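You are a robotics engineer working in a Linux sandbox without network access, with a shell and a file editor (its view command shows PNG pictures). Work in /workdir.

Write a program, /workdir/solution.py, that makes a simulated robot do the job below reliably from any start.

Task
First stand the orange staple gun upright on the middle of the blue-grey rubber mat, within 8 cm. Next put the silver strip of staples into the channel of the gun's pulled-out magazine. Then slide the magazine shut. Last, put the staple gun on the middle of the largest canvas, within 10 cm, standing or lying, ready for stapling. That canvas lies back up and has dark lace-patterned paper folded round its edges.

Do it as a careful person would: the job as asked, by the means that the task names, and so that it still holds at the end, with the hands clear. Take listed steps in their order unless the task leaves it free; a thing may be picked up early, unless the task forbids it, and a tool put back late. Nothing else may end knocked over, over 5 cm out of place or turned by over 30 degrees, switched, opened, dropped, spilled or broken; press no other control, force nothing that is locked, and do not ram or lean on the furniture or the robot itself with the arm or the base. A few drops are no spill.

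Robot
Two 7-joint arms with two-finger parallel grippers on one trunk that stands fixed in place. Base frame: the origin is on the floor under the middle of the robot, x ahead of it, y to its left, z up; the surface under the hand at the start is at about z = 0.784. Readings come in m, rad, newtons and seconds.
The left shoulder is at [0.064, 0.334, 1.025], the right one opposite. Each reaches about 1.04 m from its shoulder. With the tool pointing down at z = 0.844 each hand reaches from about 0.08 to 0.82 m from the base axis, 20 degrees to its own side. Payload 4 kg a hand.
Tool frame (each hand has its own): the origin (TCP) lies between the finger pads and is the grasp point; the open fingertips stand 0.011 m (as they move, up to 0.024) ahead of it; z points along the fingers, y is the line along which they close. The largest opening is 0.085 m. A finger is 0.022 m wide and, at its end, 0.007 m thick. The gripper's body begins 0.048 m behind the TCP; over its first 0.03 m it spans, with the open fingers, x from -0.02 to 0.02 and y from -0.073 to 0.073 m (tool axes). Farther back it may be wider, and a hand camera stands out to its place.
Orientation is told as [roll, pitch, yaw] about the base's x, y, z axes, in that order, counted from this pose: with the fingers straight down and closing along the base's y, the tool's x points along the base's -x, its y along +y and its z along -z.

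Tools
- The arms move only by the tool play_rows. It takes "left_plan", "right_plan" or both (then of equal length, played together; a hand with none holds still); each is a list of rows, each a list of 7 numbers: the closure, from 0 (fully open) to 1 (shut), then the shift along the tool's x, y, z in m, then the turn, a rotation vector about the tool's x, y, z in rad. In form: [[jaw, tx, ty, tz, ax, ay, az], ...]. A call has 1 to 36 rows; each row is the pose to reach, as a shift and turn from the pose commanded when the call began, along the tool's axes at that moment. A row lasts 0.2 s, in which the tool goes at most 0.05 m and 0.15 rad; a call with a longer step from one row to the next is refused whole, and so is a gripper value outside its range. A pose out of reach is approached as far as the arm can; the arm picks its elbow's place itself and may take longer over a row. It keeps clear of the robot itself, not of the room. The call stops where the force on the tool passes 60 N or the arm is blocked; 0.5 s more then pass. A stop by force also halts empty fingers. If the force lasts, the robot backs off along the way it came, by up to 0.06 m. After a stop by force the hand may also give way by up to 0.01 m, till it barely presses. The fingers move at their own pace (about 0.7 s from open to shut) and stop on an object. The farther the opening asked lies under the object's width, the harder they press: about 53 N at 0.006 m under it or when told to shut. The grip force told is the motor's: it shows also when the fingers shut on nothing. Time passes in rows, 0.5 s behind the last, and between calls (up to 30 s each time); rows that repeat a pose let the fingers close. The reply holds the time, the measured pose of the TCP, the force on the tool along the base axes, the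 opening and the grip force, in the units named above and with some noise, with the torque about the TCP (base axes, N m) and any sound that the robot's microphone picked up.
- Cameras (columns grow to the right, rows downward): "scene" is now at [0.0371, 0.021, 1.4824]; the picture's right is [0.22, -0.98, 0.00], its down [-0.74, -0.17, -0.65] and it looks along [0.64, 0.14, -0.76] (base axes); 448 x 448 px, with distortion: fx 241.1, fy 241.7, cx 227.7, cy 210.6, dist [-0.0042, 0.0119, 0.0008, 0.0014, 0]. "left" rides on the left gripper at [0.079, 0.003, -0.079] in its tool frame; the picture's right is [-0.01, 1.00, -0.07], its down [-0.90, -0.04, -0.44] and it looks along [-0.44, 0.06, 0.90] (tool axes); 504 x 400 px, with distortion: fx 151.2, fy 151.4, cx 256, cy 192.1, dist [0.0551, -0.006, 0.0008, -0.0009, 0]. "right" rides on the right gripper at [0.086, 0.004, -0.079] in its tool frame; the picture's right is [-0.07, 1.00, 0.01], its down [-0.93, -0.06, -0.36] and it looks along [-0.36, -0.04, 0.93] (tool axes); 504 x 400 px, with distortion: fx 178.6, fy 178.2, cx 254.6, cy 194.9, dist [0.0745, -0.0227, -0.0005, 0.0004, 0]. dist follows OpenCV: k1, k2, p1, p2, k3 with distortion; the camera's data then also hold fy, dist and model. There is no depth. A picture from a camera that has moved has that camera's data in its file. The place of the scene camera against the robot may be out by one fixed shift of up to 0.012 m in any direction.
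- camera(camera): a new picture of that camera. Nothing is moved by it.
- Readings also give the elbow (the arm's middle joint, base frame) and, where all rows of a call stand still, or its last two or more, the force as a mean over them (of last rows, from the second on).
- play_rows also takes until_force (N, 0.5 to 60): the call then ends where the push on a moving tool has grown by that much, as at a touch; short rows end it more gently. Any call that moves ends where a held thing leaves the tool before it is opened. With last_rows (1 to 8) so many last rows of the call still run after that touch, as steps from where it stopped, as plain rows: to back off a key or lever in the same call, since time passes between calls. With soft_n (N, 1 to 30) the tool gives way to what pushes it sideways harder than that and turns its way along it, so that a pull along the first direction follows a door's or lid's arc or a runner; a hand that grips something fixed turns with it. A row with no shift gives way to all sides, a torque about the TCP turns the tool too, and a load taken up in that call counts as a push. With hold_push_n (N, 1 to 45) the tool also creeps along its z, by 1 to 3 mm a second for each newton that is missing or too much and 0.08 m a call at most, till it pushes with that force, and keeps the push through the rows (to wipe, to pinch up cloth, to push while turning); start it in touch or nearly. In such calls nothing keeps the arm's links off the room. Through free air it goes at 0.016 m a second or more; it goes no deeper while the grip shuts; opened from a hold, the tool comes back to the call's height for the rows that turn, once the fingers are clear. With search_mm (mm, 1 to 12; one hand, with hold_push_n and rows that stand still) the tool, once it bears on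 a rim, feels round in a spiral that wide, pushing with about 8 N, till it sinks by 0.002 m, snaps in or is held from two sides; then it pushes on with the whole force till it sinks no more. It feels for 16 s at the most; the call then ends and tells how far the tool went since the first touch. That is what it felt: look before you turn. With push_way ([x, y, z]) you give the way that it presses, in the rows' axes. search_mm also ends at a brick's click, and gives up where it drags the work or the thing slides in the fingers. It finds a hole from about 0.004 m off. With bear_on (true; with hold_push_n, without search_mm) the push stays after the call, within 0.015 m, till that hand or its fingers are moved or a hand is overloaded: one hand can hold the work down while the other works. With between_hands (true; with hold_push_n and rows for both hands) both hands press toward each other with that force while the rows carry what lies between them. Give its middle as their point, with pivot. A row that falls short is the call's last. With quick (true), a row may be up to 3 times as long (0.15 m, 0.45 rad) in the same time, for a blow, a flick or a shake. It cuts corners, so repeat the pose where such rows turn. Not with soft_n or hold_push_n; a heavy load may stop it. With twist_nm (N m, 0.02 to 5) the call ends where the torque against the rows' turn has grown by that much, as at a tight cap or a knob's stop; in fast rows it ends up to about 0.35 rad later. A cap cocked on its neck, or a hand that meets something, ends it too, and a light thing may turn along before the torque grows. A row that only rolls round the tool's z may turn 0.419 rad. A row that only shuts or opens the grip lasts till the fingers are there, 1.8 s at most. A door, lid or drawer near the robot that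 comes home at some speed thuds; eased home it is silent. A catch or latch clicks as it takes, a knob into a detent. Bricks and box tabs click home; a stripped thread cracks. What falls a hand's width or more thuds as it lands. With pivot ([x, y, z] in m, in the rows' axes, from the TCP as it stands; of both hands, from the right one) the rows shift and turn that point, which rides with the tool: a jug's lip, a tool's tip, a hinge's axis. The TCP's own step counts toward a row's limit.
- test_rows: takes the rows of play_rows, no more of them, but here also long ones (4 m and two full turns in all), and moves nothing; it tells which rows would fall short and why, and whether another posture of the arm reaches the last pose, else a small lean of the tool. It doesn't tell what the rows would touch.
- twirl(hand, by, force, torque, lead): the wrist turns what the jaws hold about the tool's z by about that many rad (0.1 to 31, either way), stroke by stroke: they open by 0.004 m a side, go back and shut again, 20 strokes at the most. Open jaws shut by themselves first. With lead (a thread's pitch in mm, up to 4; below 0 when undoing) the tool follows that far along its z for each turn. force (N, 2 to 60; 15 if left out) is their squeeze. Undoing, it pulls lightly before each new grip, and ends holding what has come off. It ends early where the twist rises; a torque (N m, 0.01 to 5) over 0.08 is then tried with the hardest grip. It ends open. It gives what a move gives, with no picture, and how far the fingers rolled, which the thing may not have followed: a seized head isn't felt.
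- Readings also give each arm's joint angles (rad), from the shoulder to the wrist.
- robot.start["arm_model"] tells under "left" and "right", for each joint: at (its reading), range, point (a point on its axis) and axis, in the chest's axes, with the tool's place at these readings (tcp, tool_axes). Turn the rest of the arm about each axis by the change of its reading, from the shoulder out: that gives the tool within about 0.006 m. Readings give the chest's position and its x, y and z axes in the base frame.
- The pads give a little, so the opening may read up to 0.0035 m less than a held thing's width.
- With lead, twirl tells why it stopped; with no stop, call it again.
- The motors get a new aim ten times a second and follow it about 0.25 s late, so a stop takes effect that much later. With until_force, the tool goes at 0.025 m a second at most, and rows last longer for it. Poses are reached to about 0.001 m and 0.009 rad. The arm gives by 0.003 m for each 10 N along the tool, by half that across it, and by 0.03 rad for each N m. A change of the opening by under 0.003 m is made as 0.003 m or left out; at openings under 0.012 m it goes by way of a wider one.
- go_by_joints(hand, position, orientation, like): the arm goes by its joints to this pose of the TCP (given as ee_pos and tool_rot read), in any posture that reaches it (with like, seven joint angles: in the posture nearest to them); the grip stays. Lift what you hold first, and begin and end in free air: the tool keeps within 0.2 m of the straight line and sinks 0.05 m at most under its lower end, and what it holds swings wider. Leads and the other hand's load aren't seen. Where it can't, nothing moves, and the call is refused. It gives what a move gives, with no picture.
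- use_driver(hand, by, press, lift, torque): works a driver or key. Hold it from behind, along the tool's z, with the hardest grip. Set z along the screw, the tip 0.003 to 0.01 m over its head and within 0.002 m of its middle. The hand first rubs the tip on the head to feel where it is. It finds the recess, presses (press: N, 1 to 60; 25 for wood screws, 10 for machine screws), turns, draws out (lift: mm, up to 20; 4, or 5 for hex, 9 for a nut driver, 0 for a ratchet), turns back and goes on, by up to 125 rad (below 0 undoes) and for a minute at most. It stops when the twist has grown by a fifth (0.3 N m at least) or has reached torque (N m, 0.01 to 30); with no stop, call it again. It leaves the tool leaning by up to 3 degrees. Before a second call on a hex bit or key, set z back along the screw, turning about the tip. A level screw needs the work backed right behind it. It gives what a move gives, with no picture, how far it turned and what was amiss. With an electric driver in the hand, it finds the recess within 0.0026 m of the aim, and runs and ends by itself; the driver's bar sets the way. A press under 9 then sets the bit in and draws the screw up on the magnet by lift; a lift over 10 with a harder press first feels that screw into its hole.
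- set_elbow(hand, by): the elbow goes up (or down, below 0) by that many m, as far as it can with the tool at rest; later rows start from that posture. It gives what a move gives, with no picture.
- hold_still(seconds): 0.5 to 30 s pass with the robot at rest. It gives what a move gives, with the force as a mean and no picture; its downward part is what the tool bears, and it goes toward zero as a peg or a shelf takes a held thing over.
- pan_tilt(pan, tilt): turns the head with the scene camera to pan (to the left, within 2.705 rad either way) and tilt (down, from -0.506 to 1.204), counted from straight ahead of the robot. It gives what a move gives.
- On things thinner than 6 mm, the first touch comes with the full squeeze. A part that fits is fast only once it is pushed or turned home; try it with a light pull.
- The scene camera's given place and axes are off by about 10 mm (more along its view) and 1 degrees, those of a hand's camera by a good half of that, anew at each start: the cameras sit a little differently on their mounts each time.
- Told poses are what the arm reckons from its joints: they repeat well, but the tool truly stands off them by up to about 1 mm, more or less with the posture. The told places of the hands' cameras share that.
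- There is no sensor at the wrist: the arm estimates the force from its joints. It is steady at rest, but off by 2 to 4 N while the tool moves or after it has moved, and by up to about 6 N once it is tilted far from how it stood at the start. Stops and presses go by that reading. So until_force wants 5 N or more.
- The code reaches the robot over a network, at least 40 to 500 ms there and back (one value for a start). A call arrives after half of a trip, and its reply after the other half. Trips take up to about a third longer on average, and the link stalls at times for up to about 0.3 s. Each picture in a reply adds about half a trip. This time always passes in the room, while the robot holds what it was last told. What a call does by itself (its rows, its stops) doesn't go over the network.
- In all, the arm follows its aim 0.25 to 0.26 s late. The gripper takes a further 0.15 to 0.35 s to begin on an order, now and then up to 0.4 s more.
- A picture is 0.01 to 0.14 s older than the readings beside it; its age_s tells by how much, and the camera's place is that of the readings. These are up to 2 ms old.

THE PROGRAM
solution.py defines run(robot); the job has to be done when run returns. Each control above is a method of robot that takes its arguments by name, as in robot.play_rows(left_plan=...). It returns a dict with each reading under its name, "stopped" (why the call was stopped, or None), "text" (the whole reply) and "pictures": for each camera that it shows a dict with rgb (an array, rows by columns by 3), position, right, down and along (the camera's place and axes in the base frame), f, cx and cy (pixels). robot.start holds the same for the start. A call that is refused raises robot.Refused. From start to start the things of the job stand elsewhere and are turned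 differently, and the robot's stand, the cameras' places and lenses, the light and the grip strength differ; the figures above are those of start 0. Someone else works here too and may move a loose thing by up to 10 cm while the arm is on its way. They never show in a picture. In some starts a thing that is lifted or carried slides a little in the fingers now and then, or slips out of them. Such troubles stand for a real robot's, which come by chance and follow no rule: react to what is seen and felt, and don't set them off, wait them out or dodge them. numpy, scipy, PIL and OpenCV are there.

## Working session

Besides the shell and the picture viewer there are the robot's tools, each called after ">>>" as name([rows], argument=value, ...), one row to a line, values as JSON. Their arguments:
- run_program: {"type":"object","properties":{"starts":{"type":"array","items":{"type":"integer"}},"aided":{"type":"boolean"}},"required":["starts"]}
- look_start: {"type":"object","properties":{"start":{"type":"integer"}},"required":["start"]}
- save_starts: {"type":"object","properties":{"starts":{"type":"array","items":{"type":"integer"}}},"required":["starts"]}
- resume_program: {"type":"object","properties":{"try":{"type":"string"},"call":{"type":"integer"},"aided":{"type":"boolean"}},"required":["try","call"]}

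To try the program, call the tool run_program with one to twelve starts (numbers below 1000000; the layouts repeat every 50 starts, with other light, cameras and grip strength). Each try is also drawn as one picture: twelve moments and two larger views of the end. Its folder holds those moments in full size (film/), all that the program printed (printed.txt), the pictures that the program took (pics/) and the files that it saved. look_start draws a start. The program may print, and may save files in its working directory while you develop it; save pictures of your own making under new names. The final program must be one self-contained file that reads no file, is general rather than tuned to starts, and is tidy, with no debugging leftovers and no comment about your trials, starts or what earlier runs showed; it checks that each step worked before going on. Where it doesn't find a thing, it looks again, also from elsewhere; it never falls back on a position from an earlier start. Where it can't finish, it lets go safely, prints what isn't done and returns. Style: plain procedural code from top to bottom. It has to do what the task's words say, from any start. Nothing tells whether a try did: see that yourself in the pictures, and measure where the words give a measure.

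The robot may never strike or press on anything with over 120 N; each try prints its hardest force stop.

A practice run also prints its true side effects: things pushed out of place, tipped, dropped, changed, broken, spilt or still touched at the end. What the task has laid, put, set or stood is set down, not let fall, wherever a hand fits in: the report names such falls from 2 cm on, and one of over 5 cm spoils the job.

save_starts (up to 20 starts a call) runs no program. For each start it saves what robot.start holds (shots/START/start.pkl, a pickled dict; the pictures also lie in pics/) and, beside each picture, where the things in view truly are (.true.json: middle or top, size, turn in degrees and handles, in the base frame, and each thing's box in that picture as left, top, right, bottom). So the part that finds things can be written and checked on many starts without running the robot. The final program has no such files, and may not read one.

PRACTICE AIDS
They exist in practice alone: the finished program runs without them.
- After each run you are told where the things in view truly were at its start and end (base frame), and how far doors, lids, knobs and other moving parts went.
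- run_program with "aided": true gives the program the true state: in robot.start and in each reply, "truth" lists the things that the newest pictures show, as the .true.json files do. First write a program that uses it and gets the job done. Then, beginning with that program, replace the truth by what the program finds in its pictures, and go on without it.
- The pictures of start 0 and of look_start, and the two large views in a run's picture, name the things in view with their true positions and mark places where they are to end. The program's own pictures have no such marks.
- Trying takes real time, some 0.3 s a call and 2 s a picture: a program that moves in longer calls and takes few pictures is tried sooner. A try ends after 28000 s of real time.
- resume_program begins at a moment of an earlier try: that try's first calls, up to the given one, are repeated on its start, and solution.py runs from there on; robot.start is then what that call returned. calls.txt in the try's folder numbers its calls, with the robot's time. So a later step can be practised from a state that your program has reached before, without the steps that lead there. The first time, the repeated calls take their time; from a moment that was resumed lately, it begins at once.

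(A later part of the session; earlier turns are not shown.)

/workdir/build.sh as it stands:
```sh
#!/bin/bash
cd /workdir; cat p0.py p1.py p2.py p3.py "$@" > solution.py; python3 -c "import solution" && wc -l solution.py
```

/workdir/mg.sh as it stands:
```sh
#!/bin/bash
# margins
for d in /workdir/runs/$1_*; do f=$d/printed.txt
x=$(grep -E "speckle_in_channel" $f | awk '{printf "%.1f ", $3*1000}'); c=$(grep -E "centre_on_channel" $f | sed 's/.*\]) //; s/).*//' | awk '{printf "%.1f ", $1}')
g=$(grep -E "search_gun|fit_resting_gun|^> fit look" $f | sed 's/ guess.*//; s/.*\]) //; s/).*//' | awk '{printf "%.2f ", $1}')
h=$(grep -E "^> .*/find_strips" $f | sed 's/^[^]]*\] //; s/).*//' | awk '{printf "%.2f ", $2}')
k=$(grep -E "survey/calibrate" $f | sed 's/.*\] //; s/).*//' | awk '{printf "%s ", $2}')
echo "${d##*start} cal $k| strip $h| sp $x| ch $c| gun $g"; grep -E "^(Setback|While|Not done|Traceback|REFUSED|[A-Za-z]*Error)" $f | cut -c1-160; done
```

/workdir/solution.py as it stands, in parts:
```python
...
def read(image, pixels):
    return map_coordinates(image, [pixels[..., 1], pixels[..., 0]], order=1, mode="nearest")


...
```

>>> run_program(starts=[30007,30108,30214,30316,30418,30524,30625,30726,30828,30929,31031,31132], aided=true)

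```text
start 30007: the program ran to its end; ended at 312 s after 184 calls; force stops 0; side effects: none; picture: runs/063_start30007/film.png
truly, at the start (base frame, m): staple gun middle [0.517, -0.197, 0.804], turned -160.0 degrees; iron rest top [0.476, 0.124, 0.795], turned 42.0 degrees; strip of staples middle [0.366, 0.399, 0.794], turned 85.0 degrees; staple channel top [0.462, -0.05, 0.804], turned -160.0 degrees; staple magazine middle [0.466, -0.033, 0.804], slid to 0.095 (shut 0.0, open 0.095); large canvas middle [0.875, 0.019, 0.798], turned 91.0 degrees; staple gun lever middle [0.593, -0.191, 0.803], turned to -0.0 degrees (shut 0.0, open 27.0); silicone iron rest middle [0.476, 0.124, 0.793], turned 42.0 degrees
truly, at the end (base frame, m): staple gun middle [0.869, 0.019, 0.851], turned -41.0 degrees; iron rest top [0.476, 0.124, 0.795], turned 42.0 degrees; strip of staples middle [13.419, -30.908, -99.986], turned -180.0 degrees; staple channel top [0.903, 0.057, 0.794], turned -41.0 degrees; staple magazine middle [0.914, 0.07, 0.799], slid to 0.0 (shut 0.0, open 0.095); large canvas middle [0.875, 0.019, 0.798], turned 91.0 degrees; staple lifter middle [0.628, 0.517, 0.801], turned -6.0 degrees; staple box middle [0.564, 0.603, 0.8], turned -81.0 degrees; pine offcut middle [0.529, 0.761, 0.8], turned 2.0 degrees; small canvas middle [0.659, -0.608, 0.799], turned -86.0 degrees; teal dotted cotton middle [0.66, -0.608, 0.79], its own corners [[0.515, -0.479, 0.79], [0.53, -0.749, 0.79], [0.801, -0.735, 0.79], [0.786, -0.465, 0.791]], 100% lying open
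truly, parts that move: staple magazine slides from 0 (shut) to 95 (open) mm: 95 at the start, -0 to 95 on the way, 0 at the end; staple gun lever turns from 0 (shut) to 27 (open) degrees: -0 at the start, -0 to -0 on the way, -0 at the end

start 30108: the program ran to its end; ended at 339 s after 185 calls; force stops 0; side effects: none; picture: runs/063_start30108/film.png
truly, at the start (base frame, m): staple gun middle [0.54, -0.174, 0.789], turned -157.0 degrees; iron rest top [0.39, 0.089, 0.781], turned -7.0 degrees; strip of staples middle [0.281, 0.372, 0.779], turned -73.0 degrees; staple channel top [0.479, -0.03, 0.789], turned -157.0 degrees; staple magazine middle [0.483, -0.013, 0.789], slid to 0.095 (shut 0.0, open 0.095); large canvas middle [0.89, 0.125, 0.784], turned -172.0 degrees; staple gun lever middle [0.617, -0.165, 0.789], turned to -0.0 degrees (shut 0.0, open 27.0); silicone iron rest middle [0.39, 0.089, 0.778], turned -7.0 degrees; staple lifter middle [0.622, 0.545, 0.786], turned -4.0 degrees
truly, at the end (base frame, m): staple gun middle [0.882, 0.116, 0.836], turned -36.0 degrees; iron rest top [0.389, 0.088, 0.781], turned -7.0 degrees; strip of staples middle [14.828, -30.266, -100.001], turned -1.0 degrees; staple channel top [0.912, 0.157, 0.78], turned -36.0 degrees; staple magazine middle [0.922, 0.171, 0.784], slid to 0.0 (shut 0.0, open 0.095); large canvas middle [0.89, 0.125, 0.784], turned -172.0 degrees; staple lifter middle [0.622, 0.545, 0.786], turned -4.0 degrees; staple box middle [0.564, 0.634, 0.785], turned -115.0 degrees; pine offcut middle [0.531, 0.748, 0.785], turned 34.0 degrees; small canvas middle [0.701, -0.578, 0.784], turned -84.0 degrees; teal dotted cotton middle [0.702, -0.579, 0.776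], its own corners [[0.551, -0.456, 0.776], [0.579, -0.725, 0.776], [0.849, -0.699, 0.776], [0.821, -0.43, 0.776]], 100% lying open
truly, parts that move: staple magazine slides from 0 (shut) to 95 (open) mm: 95 at the start, -0 to 95 on the way, 0 at the end; staple gun lever turns from 0 (shut) to 27 (open) degrees: -0 at the start, -0 to -0 on the way, -0 at the end

start 30214: the program ran to its end; ended at 323 s after 192 calls; force stops 0; side effects: none; picture: runs/063_start30214/film.png
truly, at the start (base frame, m): staple gun middle [0.525, -0.284, 0.799], turned -162.0 degrees; iron rest top [0.349, -0.02, 0.79], turned -177.0 degrees; strip of staples middle [0.475, 0.16, 0.789], turned -26.0 degrees; staple channel top [0.475, -0.136, 0.799], turned -162.0 degrees; staple magazine middle [0.481, -0.119, 0.799], slid to 0.095 (shut 0.0, open 0.095); large canvas middle [0.903, -0.057, 0.793], turned 84.0 degrees; silicone iron rest middle [0.349, -0.02, 0.788], turned -177.0 degrees; staple gun lever middle [0.602, -0.282, 0.798], turned to -0.0 degrees (shut 0.0, open 27.0)
truly, at the end (base frame, m): staple gun middle [0.894, -0.059, 0.846], turned -51.0 degrees; iron rest top [0.349, -0.02, 0.79], turned -177.0 degrees; strip of staples middle [12.23, -31.471, -99.991], turned 1.0 degrees; staple channel top [0.934, -0.027, 0.789], turned -51.0 degrees; staple magazine middle [0.947, -0.017, 0.794], slid to 0.0 (shut 0.0, open 0.095); large canvas middle [0.904, -0.057, 0.793], turned 84.0 degrees; staple box middle [0.601, 0.527, 0.795], turned -113.0 degrees; pine offcut middle [0.579, 0.655, 0.795], turned -9.0 degrees; staple lifter middle [0.668, 0.418, 0.796], turned -5.0 degrees; silicone iron rest middle [0.349, -0.02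, 0.788], turned -177.0 degrees
truly, parts that move: staple magazine slides from 0 (shut) to 95 (open) mm: 95 at the start, -0 to 95 on the way, 0 at the end; staple gun lever turns from 0 (shut) to 27 (open) degrees: -0 at the start, -0 to -0 on the way, -0 at the end

start 30316: the program ran to its end; ended at 448 s after 251 calls; force stops 0; side effects: none; picture: runs/063_start30316/film.png
truly, at the start (base frame, m): staple gun middle [0.534, -0.229, 0.791], turned -162.0 degrees; iron rest top [0.377, 0.171, 0.782], turned 17.0 degrees; strip of staples middle [0.458, 0.445, 0.781], turned 77.0 degrees; staple channel top [0.484, -0.081, 0.791], turned -162.0 degrees; staple magazine middle [0.489, -0.064, 0.791], slid to 0.095 (shut 0.0, open 0.095); large canvas middle [0.819, -0.072, 0.785], turned 90.0 degrees; silicone iron rest middle [0.377, 0.171, 0.78], turned 17.0 degrees; staple gun lever middle [0.611, -0.226, 0.79], turned to -0.0 degrees (shut 0.0, open 27.0); staple lifter middle [0.675, 0.485, 0.788], turned 10.0 degrees; claw hammer middle [0.752, 0.316, 0.791], turned -38.0 degrees
truly, at the end (base frame, m): staple gun middle [0.818, -0.072, 0.837], turned -46.0 degrees; iron rest top [0.377, 0.171, 0.782], turned 17.0 degrees; strip of staples middle [12.347, -31.375, -99.999], turned 178.0 degrees; staple channel top [0.855, -0.036, 0.781], turned -46.0 degrees; staple magazine middle [0.867, -0.025, 0.786], slid to 0.0 (shut 0.0, open 0.095); large canvas middle [0.826, -0.072, 0.785], turned 89.0 degrees; staple box middle [0.604, 0.568, 0.787], turned -96.0 degrees; staple lifter middle [0.675, 0.485, 0.788], turned 10.0 degrees; silicone iron rest middle [0.377, 0.171, 0.78], turned 17.0 degrees; pine offcut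 middle [0.626, 0.743, 0.787], turned -20.0 degrees
truly, parts that move: staple magazine slides from 0 (shut) to 95 (open) mm: 95 at the start, 0 to 95 on the way, 0 at the end; staple gun lever turns from 0 (shut) to 27 (open) degrees: -0 at the start, -0 to -0 on the way, -0 at the end

start 30418: the program ran to its end; ended at 406 s after 217 calls; force stops 0; side effects: none; picture: runs/063_start30418/film.png
truly, at the start (base frame, m): staple gun middle [0.52, -0.249, 0.791], turned -163.0 degrees; iron rest top [0.368, -0.038, 0.782], turned -5.0 degrees; strip of staples middle [0.331, 0.314, 0.781], turned -95.0 degrees; staple channel top [0.474, -0.099, 0.791], turned -163.0 degrees; staple magazine middle [0.48, -0.083, 0.791], slid to 0.095 (shut 0.0, open 0.095); large canvas middle [0.765, 0.078, 0.785], turned 94.0 degrees; silicone iron rest middle [0.368, -0.038, 0.78], turned -5.0 degrees; staple gun lever middle [0.597, -0.248, 0.79], turned to -0.0 degrees (shut 0.0, open 27.0)
truly, at the end (base frame, m): staple gun middle [0.76, 0.082, 0.838], turned -38.0 degrees; iron rest top [0.368, -0.038, 0.782], turned -5.0 degrees; strip of staples middle [11.481, -31.705, -99.999], turned 1.0 degrees; staple channel top [0.792, 0.122, 0.781], turned -38.0 degrees; staple magazine middle [0.802, 0.135, 0.786], slid to 0.0 (shut 0.0, open 0.095); large canvas middle [0.765, 0.077, 0.785], turned 94.0 degrees; staple box middle [0.629, 0.557, 0.787], turned -48.0 degrees; staple lifter middle [0.679, 0.457, 0.788], turned -10.0 degrees; silicone iron rest middle [0.368, -0.038, 0.78], turned -5.0 degrees; pine offcut middle [0.63, 0.703, 0.787], turned -47.0 degrees
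truly, parts that move: staple magazine slides from 0 (shut) to 95 (open) mm: 95 at the start, -0 to 95 on the way, 0 at the end; staple gun lever turns from 0 (shut) to 27 (open) degrees: -0 at the start, -0 to -0 on the way, -0 at the end

start 30524: the program ran to its end; ended at 346 s after 220 calls; force stops 0; side effects: none; picture: runs/063_start30524/film.png
truly, at the start (base frame, m): staple gun middle [0.481, -0.322, 0.8], turned -164.0 degrees; iron rest top [0.374, 0.021, 0.792], turned 81.0 degrees; strip of staples middle [0.472, 0.337, 0.79], turned -5.0 degrees; staple channel top [0.437, -0.172, 0.8], turned -164.0 degrees; staple magazine middle [0.443, -0.155, 0.8], slid to 0.095 (shut 0.0, open 0.095); large canvas middle [0.704, -0.049, 0.795], turned 176.0 degrees; silicone iron rest middle [0.374, 0.021, 0.789], turned 81.0 degrees; staple gun lever middle [0.558, -0.322, 0.8], turned to -0.0 degrees (shut 0.0, open 27.0)
truly, at the end (base frame, m): staple gun middle [0.693, -0.051, 0.847], turned -51.0 degrees; iron rest top [0.374, 0.021, 0.792], turned 81.0 degrees; strip of staples middle [11.079, -31.903, -99.99], turned 1.0 degrees; staple channel top [0.733, -0.019, 0.791], turned -51.0 degrees; staple magazine middle [0.746, -0.009, 0.795], slid to 0.0 (shut 0.0, open 0.095); large canvas middle [0.704, -0.049, 0.795], turned 176.0 degrees; staple box middle [0.588, 0.49, 0.796], turned -129.0 degrees; pine offcut middle [0.606, 0.593, 0.796], turned -1.0 degrees; staple lifter middle [0.641, 0.38, 0.797], turned -7.0 degrees; staple gun lever middle [0.698, -0.048, 0.924], turned to -0.0 degrees (shut 0.0, open 27.0); silicone iron rest middle [0.374, 0.021, 0.789], turned 81.0 degrees; sanding block middle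 [0.645, 0.731, 0.801], turned -7.0 degrees
truly, parts that move: staple magazine slides from 0 (shut) to 95 (open) mm: 95 at the start, 0 to 95 on the way, 0 at the end; staple gun lever turns from 0 (shut) to 27 (open) degrees: -0 at the start, -0 to -0 on the way, -0 at the end

start 30625: the program ran to its end; ended at 349 s after 188 calls; force stops 0; side effects: none; picture: runs/063_start30625/film.png
truly, at the start (base frame, m): staple gun middle [0.526, -0.212, 0.799], turned 164.0 degrees; iron rest top [0.444, 0.008, 0.789], turned -105.0 degrees; strip of staples middle [0.351, 0.257, 0.788], turned 87.0 degrees; staple channel top [0.471, -0.065, 0.802], turned 164.0 degrees; staple magazine middle [0.476, -0.048, 0.802], slid to 0.0949 (shut 0.0, open 0.095); large canvas middle [0.851, -0.022, 0.792], turned 9.0 degrees; silicone iron rest middle [0.444, 0.008, 0.787], turned -105.0 degrees; staple lifter middle [0.639, 0.511, 0.795], turned 50.0 degrees; staple gun lever middle [0.603, -0.207, 0.797], turned to -0.0 degrees (shut 0.0, open 27.0); claw hammer middle [0.678, 0.362, 0.798], turned 5.0 degrees
truly, at the end (base frame, m): staple gun middle [0.822, -0.025, 0.845], turned -42.0 degrees; iron rest top [0.444, 0.007, 0.789], turned -105.0 degrees; strip of staples middle [13.352, -30.954, -99.992], turned 179.0 degrees; staple channel top [0.856, 0.013, 0.788], turned -42.0 degrees; staple magazine middle [0.868, 0.025, 0.793], slid to 0.0 (shut 0.0, open 0.095); large canvas middle [0.85, -0.022, 0.792], turned 9.0 degrees; staple box middle [0.587, 0.6, 0.794], turned -57.0 degrees; staple lifter middle [0.639, 0.511, 0.795], turned 50.0 degrees; pine offcut middle [0.545, 0.749, 0.794], turned -21.0 degrees; silicone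 iron rest middle [0.444, 0.007, 0.787], turned -105.0 degrees; small canvas middle [0.665, -0.623, 0.793], turned -87.0 degrees; teal dotted cotton middle [0.666, -0.624, 0.784], its own corners [[0.521, -0.494, 0.784], [0.536, -0.764, 0.784], [0.807, -0.751, 0.784], [0.792, -0.481, 0.785]], 100% lying open
truly, parts that move: staple magazine slides from 0 (shut) to 95 (open) mm: 94.9 at the start, -0 to 94.9 on the way, 0 at the end; staple gun lever turns from 0 (shut) to 27 (open) degrees: -0 at the start, -0 to -0 on the way, -0 at the end

start 30726: the program ran to its end; ended at 364 s after 216 calls; force stops 0; side effects: none; picture: runs/063_start30726/film.png
truly, at the start (base frame, m): staple gun middle [0.507, -0.276, 0.797], turned -161.0 degrees; iron rest top [0.476, 0.062, 0.788], turned -86.0 degrees; strip of staples middle [0.32, 0.355, 0.787], turned 92.0 degrees; staple channel top [0.457, -0.128, 0.797], turned -161.0 degrees; staple magazine middle [0.462, -0.111, 0.797], slid to 0.095 (shut 0.0, open 0.095); large canvas middle [0.833, -0.022, 0.791], turned 170.0 degrees; staple gun lever middle [0.584, -0.273, 0.796], turned to -0.0 degrees (shut 0.0, open 27.0); silicone iron rest middle [0.476, 0.062, 0.786], turned -86.0 degrees
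truly, at the end (base frame, m): staple gun middle [0.821, -0.028, 0.844], turned -53.0 degrees; iron rest top [0.476, 0.062, 0.788], turned -86.0 degrees; strip of staples middle [12.438, -31.377, -99.993], turned 178.0 degrees; staple channel top [0.861, 0.003, 0.787], turned -53.0 degrees; staple magazine middle [0.875, 0.013, 0.792], slid to 0.0 (shut 0.0, open 0.095); large canvas middle [0.833, -0.022, 0.791], turned 170.0 degrees; staple box middle [0.578, 0.534, 0.793], turned -48.0 degrees; staple lifter middle [0.651, 0.434, 0.794], turned -8.0 degrees; pine offcut middle [0.605, 0.671, 0.793], turned -2.0 degrees; sanding block middle [0.614, 0.776, 0.798], turned -7.0 degrees
truly, parts that move: staple magazine slides from 0 (shut) to 95 (open) mm: 95 at the start, -0 to 95 on the way, 0 at the end; staple gun lever turns from 0 (shut) to 27 (open) degrees: -0 at the start, -0 to -0 on the way, -0 at the end

start 30828: the program ran to its end; ended at 376 s after 186 calls; force stops 0; side effects: none; picture: runs/063_start30828/film.png
truly, at the start (base frame, m): staple gun middle [0.496, -0.232, 0.805], turned 139.0 degrees; iron rest top [0.461, -0.003, 0.793], turned -6.0 degrees; strip of staples middle [0.319, 0.143, 0.791], turned 30.0 degrees; staple channel top [0.445, -0.084, 0.811], turned 139.0 degrees; staple magazine middle [0.45, -0.067, 0.812], slid to 0.095 (shut 0.0, open 0.095); large canvas middle [0.747, 0.066, 0.796], turned 73.0 degrees; staple gun lever middle [0.573, -0.228, 0.802], turned to -0.0 degrees (shut 0.0, open 27.0); silicone iron rest middle [0.461, -0.003, 0.79], turned -6.0 degrees
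truly, at the end (base frame, m): staple gun middle [0.738, 0.074, 0.848], turned -64.0 degrees; iron rest top [0.461, -0.003, 0.793], turned -6.0 degrees; strip of staples middle [11.704, -31.602, -99.989], turned -1.0 degrees; staple magazine middle [0.8, 0.104, 0.796], slid to 0.0 (shut 0.0, open 0.095); large canvas middle [0.747, 0.066, 0.796], turned 73.0 degrees; staple box middle [0.58, 0.578, 0.797], turned -131.0 degrees; staple lifter middle [0.648, 0.472, 0.798], turned -14.0 degrees; pine offcut middle [0.577, 0.679, 0.797], turned 3.0 degrees; silicone iron rest middle [0.461, -0.003, 0.79], turned -6.0 degrees; small canvas middle [0.611, -0.653, 0.796], turned -90.0 degrees; teal dotted cotton middle [0.612, -0.654, 0.788], its own corners [[0.474, -0.517, 0.788], [0.475, -0.787, 0.788], [0.746, -0.788, 0.788], [0.745, -0.518, 0.788]], 100% lying open
truly, parts that move: staple magazine slides from 0 (shut) to 95 (open) mm: 95 at the start, 0 to 95 on the way, 0 at the end; staple gun lever turns from 0 (shut) to 27 (open) degrees: -0 at the start, -0 to -0 on the way, -0 at the end

start 30929: the program ran to its end; ended at 414 s after 230 calls; force stops 0; side effects: none; picture: runs/063_start30929/film.png
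truly, at the start (base frame, m): staple gun middle [0.567, -0.249, 0.79], turned 172.0 degrees; iron rest top [0.395, -0.041, 0.781], turned -88.0 degrees; strip of staples middle [0.346, 0.085, 0.779], turned -99.0 degrees; staple channel top [0.493, -0.111, 0.793], turned 172.0 degrees; staple magazine middle [0.495, -0.094, 0.793], slid to 0.0948 (shut 0.0, open 0.095); large canvas middle [0.768, 0.074, 0.784], turned -162.0 degrees; staple gun lever middle [0.642, -0.234, 0.788], turned to -0.0 degrees (shut 0.0, open 27.0); silicone iron rest middle [0.395, -0.041, 0.778], turned -88.0 degrees; staple lifter middle [0.633, 0.484, 0.786], turned 17.0 degrees
truly, at the end (base frame, m): staple gun middle [0.758, 0.067, 0.836], turned -35.0 degrees; iron rest top [0.395, -0.041, 0.781], turned -88.0 degrees; strip of staples middle [15.668, -29.939, -100.001], turned 179.0 degrees; staple channel top [0.787, 0.109, 0.78], turned -35.0 degrees; staple magazine middle [0.797, 0.123, 0.784], slid to 0.0 (shut 0.0, open 0.095); large canvas middle [0.768, 0.074, 0.784], turned -162.0 degrees; staple box middle [0.57, 0.575, 0.785], turned -142.0 degrees; staple lifter middle [0.633, 0.484, 0.786], turned 17.0 degrees; pine offcut middle [0.544, 0.7, 0.785], turned 30.0 degrees; silicone iron rest middle [0.395, -0.041, 0.778], turned -88.0 degrees; sanding block middle [0.57, 0.813, 0.79], turned -1.0 degrees
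truly, parts that move: staple magazine slides from 0 (shut) to 95 (open) mm: 94.8 at the start, -0 to 94.8 on the way, 0 at the end; staple gun lever turns from 0 (shut) to 27 (open) degrees: -0 at the start, -0 to -0 on the way, -0 at the end

start 31031: the program ran to its end; ended at 314 s after 188 calls; force stops 0; side effects: none; picture: runs/063_start31031/film.png
truly, at the start (base frame, m): staple gun middle [0.53, -0.282, 0.785], turned -159.0 degrees; iron rest top [0.407, -0.007, 0.776], turned -17.0 degrees; strip of staples middle [0.478, 0.311, 0.775], turned -149.0 degrees; staple channel top [0.472, -0.137, 0.785], turned -159.0 degrees; staple magazine middle [0.476, -0.12, 0.785], slid to 0.095 (shut 0.0, open 0.095); large canvas middle [0.855, -0.074, 0.779], turned -176.0 degrees; silicone iron rest middle [0.407, -0.007, 0.774], turned -17.0 degrees; staple gun lever middle [0.606, -0.275, 0.784], turned to -0.0 degrees (shut 0.0, open 27.0); staple lifter middle [0.626, 0.427, 0.782], turned -2.0 degrees
truly, at the end (base frame, m): staple gun middle [0.847, -0.079, 0.832], turned -47.0 degrees; iron rest top [0.407, -0.007, 0.776], turned -17.0 degrees; strip of staples middle [13.969, -30.761, -100.005], turned 179.0 degrees; staple channel top [0.884, -0.044, 0.775], turned -47.0 degrees; staple magazine middle [0.896, -0.033, 0.78], slid to 0.0 (shut 0.0, open 0.095); large canvas middle [0.855, -0.074, 0.779], turned -176.0 degrees; staple box middle [0.58, 0.526, 0.781], turned -56.0 degrees; staple lifter middle [0.626, 0.427, 0.782], turned -2.0 degrees; pine offcut middle [0.587, 0.663, 0.781], turned 29.0 degrees; silicone iron rest middle [0.407, -0.007, 0.774], turned -17.0 degrees; sanding block middle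 [0.585, 0.774, 0.786], turned -4.0 degrees
truly, parts that move: staple magazine slides from 0 (shut) to 95 (open) mm: 95 at the start, -0 to 95 on the way, 0 at the end; staple gun lever turns from 0 (shut) to 27 (open) degrees: -0 at the start, -0 to -0 on the way, -0 at the end

start 31132: the program ran to its end; ended at 374 s after 185 calls; force stops 0; side effects: none; picture: runs/063_start31132/film.png
truly, at the start (base frame, m): staple gun middle [0.506, -0.293, 0.784], turned -160.0 degrees; iron rest top [0.404, 0.056, 0.776], turned 106.0 degrees; strip of staples middle [0.473, 0.402, 0.774], turned 74.0 degrees; staple channel top [0.452, -0.146, 0.784], turned -160.0 degrees; staple magazine middle [0.457, -0.13, 0.784], slid to 0.095 (shut 0.0, open 0.095); large canvas middle [0.898, -0.009, 0.779], turned 81.0 degrees; staple gun lever middle [0.583, -0.289, 0.784], turned to -0.0 degrees (shut 0.0, open 27.0); silicone iron rest middle [0.404, 0.056, 0.773], turned 106.0 degrees
truly, at the end (base frame, m): staple gun middle [0.89, -0.014, 0.831], turned -54.0 degrees; iron rest top [0.404, 0.056, 0.776], turned 106.0 degrees; strip of staples middle [13.149, -31.112, -100.006], turned -179.0 degrees; staple channel top [0.931, 0.017, 0.775], turned -54.0 degrees; staple magazine middle [0.945, 0.027, 0.779], slid to 0.0 (shut 0.0, open 0.095); large canvas middle [0.898, -0.009, 0.779], turned 81.0 degrees; staple box middle [0.551, 0.514, 0.78], turned -120.0 degrees; pine offcut middle [0.537, 0.656, 0.78], turned -15.0 degrees; staple lifter middle [0.627, 0.411, 0.781], turned 9.0 degrees; sanding block middle [0.588, 0.76, 0.785], turned -6.0 degrees
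truly, parts that move: staple magazine slides from 0 (shut) to 95 (open) mm: 95 at the start, -0 to 95 on the way, 0 at the end; staple gun lever turns from 0 (shut) to 27 (open) degrees: -0 at the start, -0 to -0 on the way, -0 at the end
```

```bash
cd /workdir && ./mg.sh 063
```

```text
30007 cal 841 665 | strip 1.39 1.11 1.35 | sp 2.1 32.5 | ch 2.6 2.2 2.6 | gun 0.95 0.96 0.88 0.74 0.93 0.84 0.94 0.95 0.87 0.91 0.86 
30108 cal 992 690 | strip 0.95 0.86 1.30 | sp 1.9 20.8 | ch 2.4 1.9 2.4 | gun 0.91 0.95 0.96 0.87 0.83 0.91 0.81 0.92 0.95 0.87 0.92 0.89 
30214 cal 1221 595 | strip 0.92 1.15 1.49 | sp 1.1 26.1 | ch 2.4 2.0 2.3 | gun 0.91 0.96 0.96 0.83 0.82 0.95 0.81 0.95 0.92 0.84 0.86 0.90 0.89 
30316 cal 596 592 | strip 1.18 1.34 1.22 | sp 1.4 26.9 | ch 1.5 2.6 2.3 2.6 | gun 0.93 0.45 0.93 0.95 0.91 0.94 0.94 0.88 0.85 0.95 0.95 0.94 0.83 0.96 0.84 0.96 0.94 0.89 0.89 0.91 
Setback while standing the gun on the mat: the gun is no longer where it was seen
Setback while standing the gun on the mat: the right hand lost its hold
30418 cal 1275 414 | strip 0.98 1.00 1.25 | sp 1.2 20.5 | ch 2.4 1.9 2.3 | gun 0.94 0.21 0.93 0.96 0.86 0.85 0.93 0.85 0.95 0.95 0.86 0.92 0.85 0.94 0.89 
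Setback while standing the gun on the mat: the gun is no longer where it was seen
Setback while putting the gun on the canvas: the right hand lost its hold
30524 cal 1197 320 | strip 1.25 1.21 0.12 1.01 0.66 1.30 | sp 1.4 19.1 | ch 2.5 2.1 2.3 | gun 0.94 0.96 0.90 0.87 0.96 0.84 0.93 0.95 0.90 0.91 0.89 
30625 cal 1079 655 | strip 0.80 1.10 1.03 | sp 2.1 31.1 | ch 2.5 2.0 2.5 | gun 0.94 0.95 0.89 0.84 0.93 0.85 0.94 0.94 0.88 0.91 0.89 
30726 cal 859 642 | strip 0.91 0.61 0.83 0.63 0.93 | sp 1.3 15.1 | ch 2.1 2.0 2.0 | gun 0.94 0.96 0.89 0.80 0.95 0.76 0.94 0.93 0.93 0.89 0.90 0.80 
30828 cal 1106 513 | strip 1.19 1.52 1.52 | sp 1.2 19.3 | ch 2.3 2.0 2.2 | gun 0.94 0.96 0.88 0.85 0.94 0.82 0.95 0.94 0.89 0.89 0.91 
30929 cal 1577 763 | strip 1.02 0.84 0.78 0.91 0.78 | sp 1.1 14.1 | ch 1.9 1.6 1.9 | gun 0.91 0.96 0.96 0.91 0.82 0.90 0.84 0.91 0.94 0.91 0.92 0.92 
31031 cal 1049 681 | strip 1.37 1.68 1.58 | sp 1.4 30.9 | ch 2.2 1.8 2.2 | gun 0.92 0.96 0.91 0.83 0.93 0.81 0.93 0.94 0.89 0.90 0.93 0.87 
31132 cal 1309 767 | strip 1.29 1.54 1.41 | sp 1.5 21.3 | ch 2.4 2.1 2.3 | gun 0.91 0.95 0.91 0.84 0.96 0.80 0.95 0.93 0.91 0.90 0.84 
```

```bash
cd /workdir && ./build.sh && awk 'length>120{print FILENAME": "FNR}' solution.py; python3 -m pyflakes solution.py 2>&1 | head; python3 - <<'EOF'
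import ast,re,collections
src=open('solution.py').read(); t=ast.parse(src)
names=collections.Counter(n.id for n in ast.walk(t) if isinstance(n,ast.Name) and isinstance(n.ctx,ast.Load))
top=[]
for n in t.body:
    if isinstance(n,(ast.FunctionDef,ast.ClassDef)): top.append(n.name)
    elif isinstance(n,ast.Assign): top+= [x.id for tg in n.targets for x in ast.walk(tg) if isinstance(x,ast.Name)]
    elif isinstance(n,(ast.Import,ast.ImportFrom)): top+=[a.asname or a.name for a in n.names]
print('unused top', [n for n in top if not names[n]])
print('dups',[k for k,v in collections.Counter(top).items() if v>1])
for f in ast.walk(t):
    if isinstance(f,ast.FunctionDef):
        ld={n.id for n in ast.walk(f) if isinstance(n,ast.Name) and isinstance(n.ctx,ast.Load)}
        st={n.id for n in ast.walk(f) if isinstance(n,ast.Name) and isinstance(n.ctx,ast.Store)}|{a.arg for a in f.args.args}
        u=st-ld-{'_'}
        if u: print(f.name,u)
import builtins
alln=set(top)|set(dir(builtins))
for f in t.body:
    if isinstance(f,ast.FunctionDef):
        st={n.id for n in ast.walk(f) if isinstance(n,ast.Name) and isinstance(n.ctx,ast.Store)}|{n.arg for n in ast.walk(f) if isinstance(n,ast.arg)}|{n.name for n in ast.walk(f) if isinstance(n,ast.FunctionDef)}
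        u={n.id for n in ast.walk(f) if isinstance(n,ast.Name)}-st-alln
        if u: print('undefined',f.name,u)
print(collections.Counter(re.findall(r'rig\.(\w+)',src)))
EOF
grep -n -i -E "print\(|open\(|truth|trial|start[0-9 ]|earlier|debug|TODO" solution.py
```

```text
1353 solution.py
python3.13: No module named pyflakes
unused top ['run']
dups []
undefined run {'why'}
Counter({'gun': 73, 'now': 23, 'table': 18, 'strip': 12, 'jaw': 12, 'trail': 9, 'mat': 9, 'robot': 7, 'views': 6, 'done': 6, 'canvas': 5, 'grip': 5, 'face_in_doubt': 4, 'cramped': 4, 'shut': 4, 'error': 3})
1291:    start = hand(rig, "left")[0]
1293:        play(rig, "left", ((start - hand(rig, "left")[0]) @ rear - way) * rear, step=0.005, until_force=force)
1347:            print(f"Setback while {STEPS[rig.done]}: {why}")
1352:                print(f"While taking the {side} hand away: {why}")
1353:    print("Not done: " + ", ".join(STEPS[rig.done:]))
```

View /workdir/runs/063_start30418/film.png

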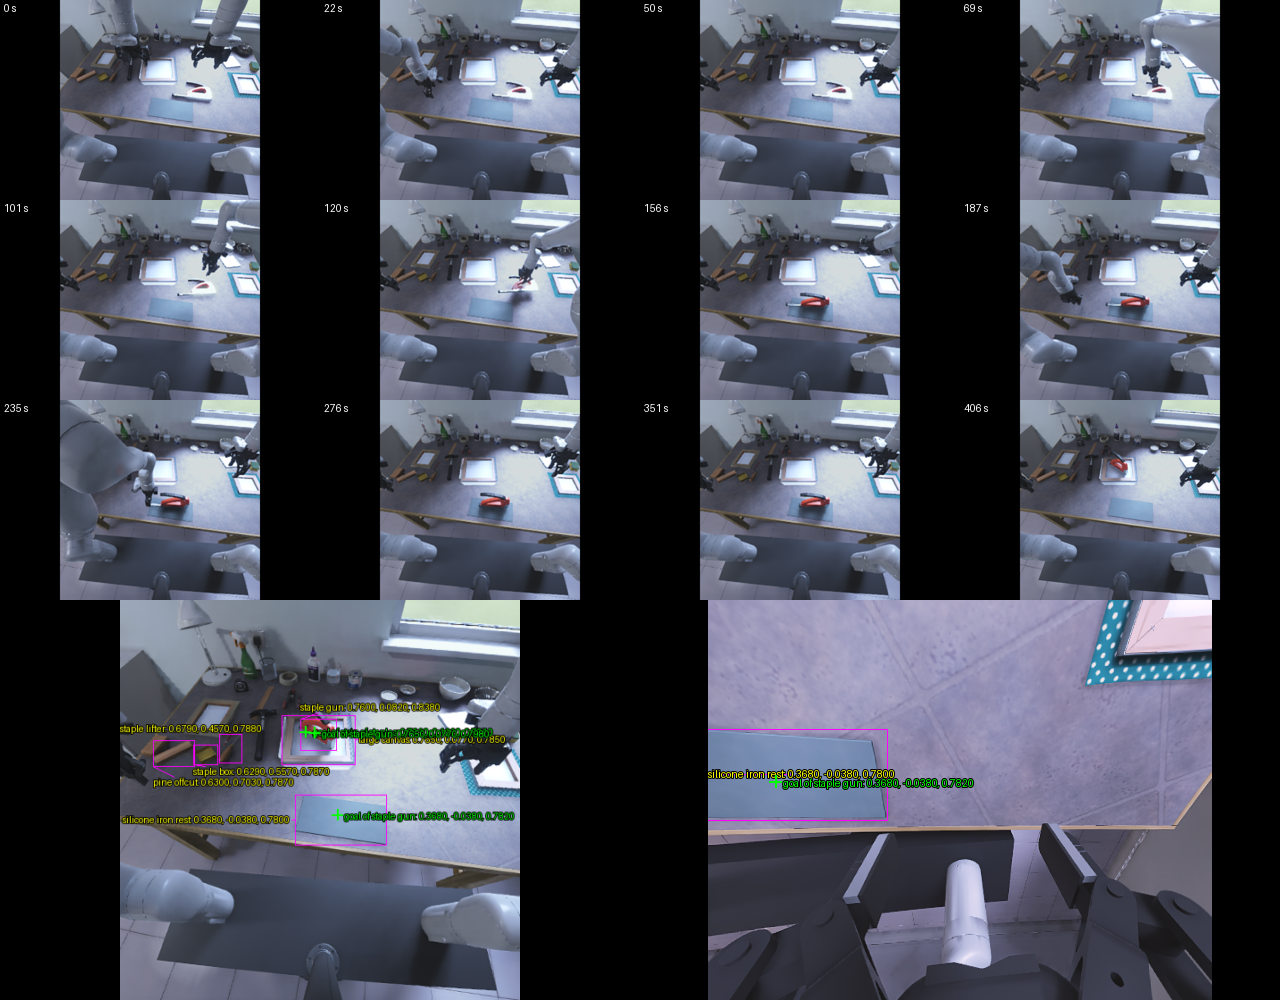

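```bash
cd /workdir && ./build.sh dbg.py
```

```text
1421 solution.py
```

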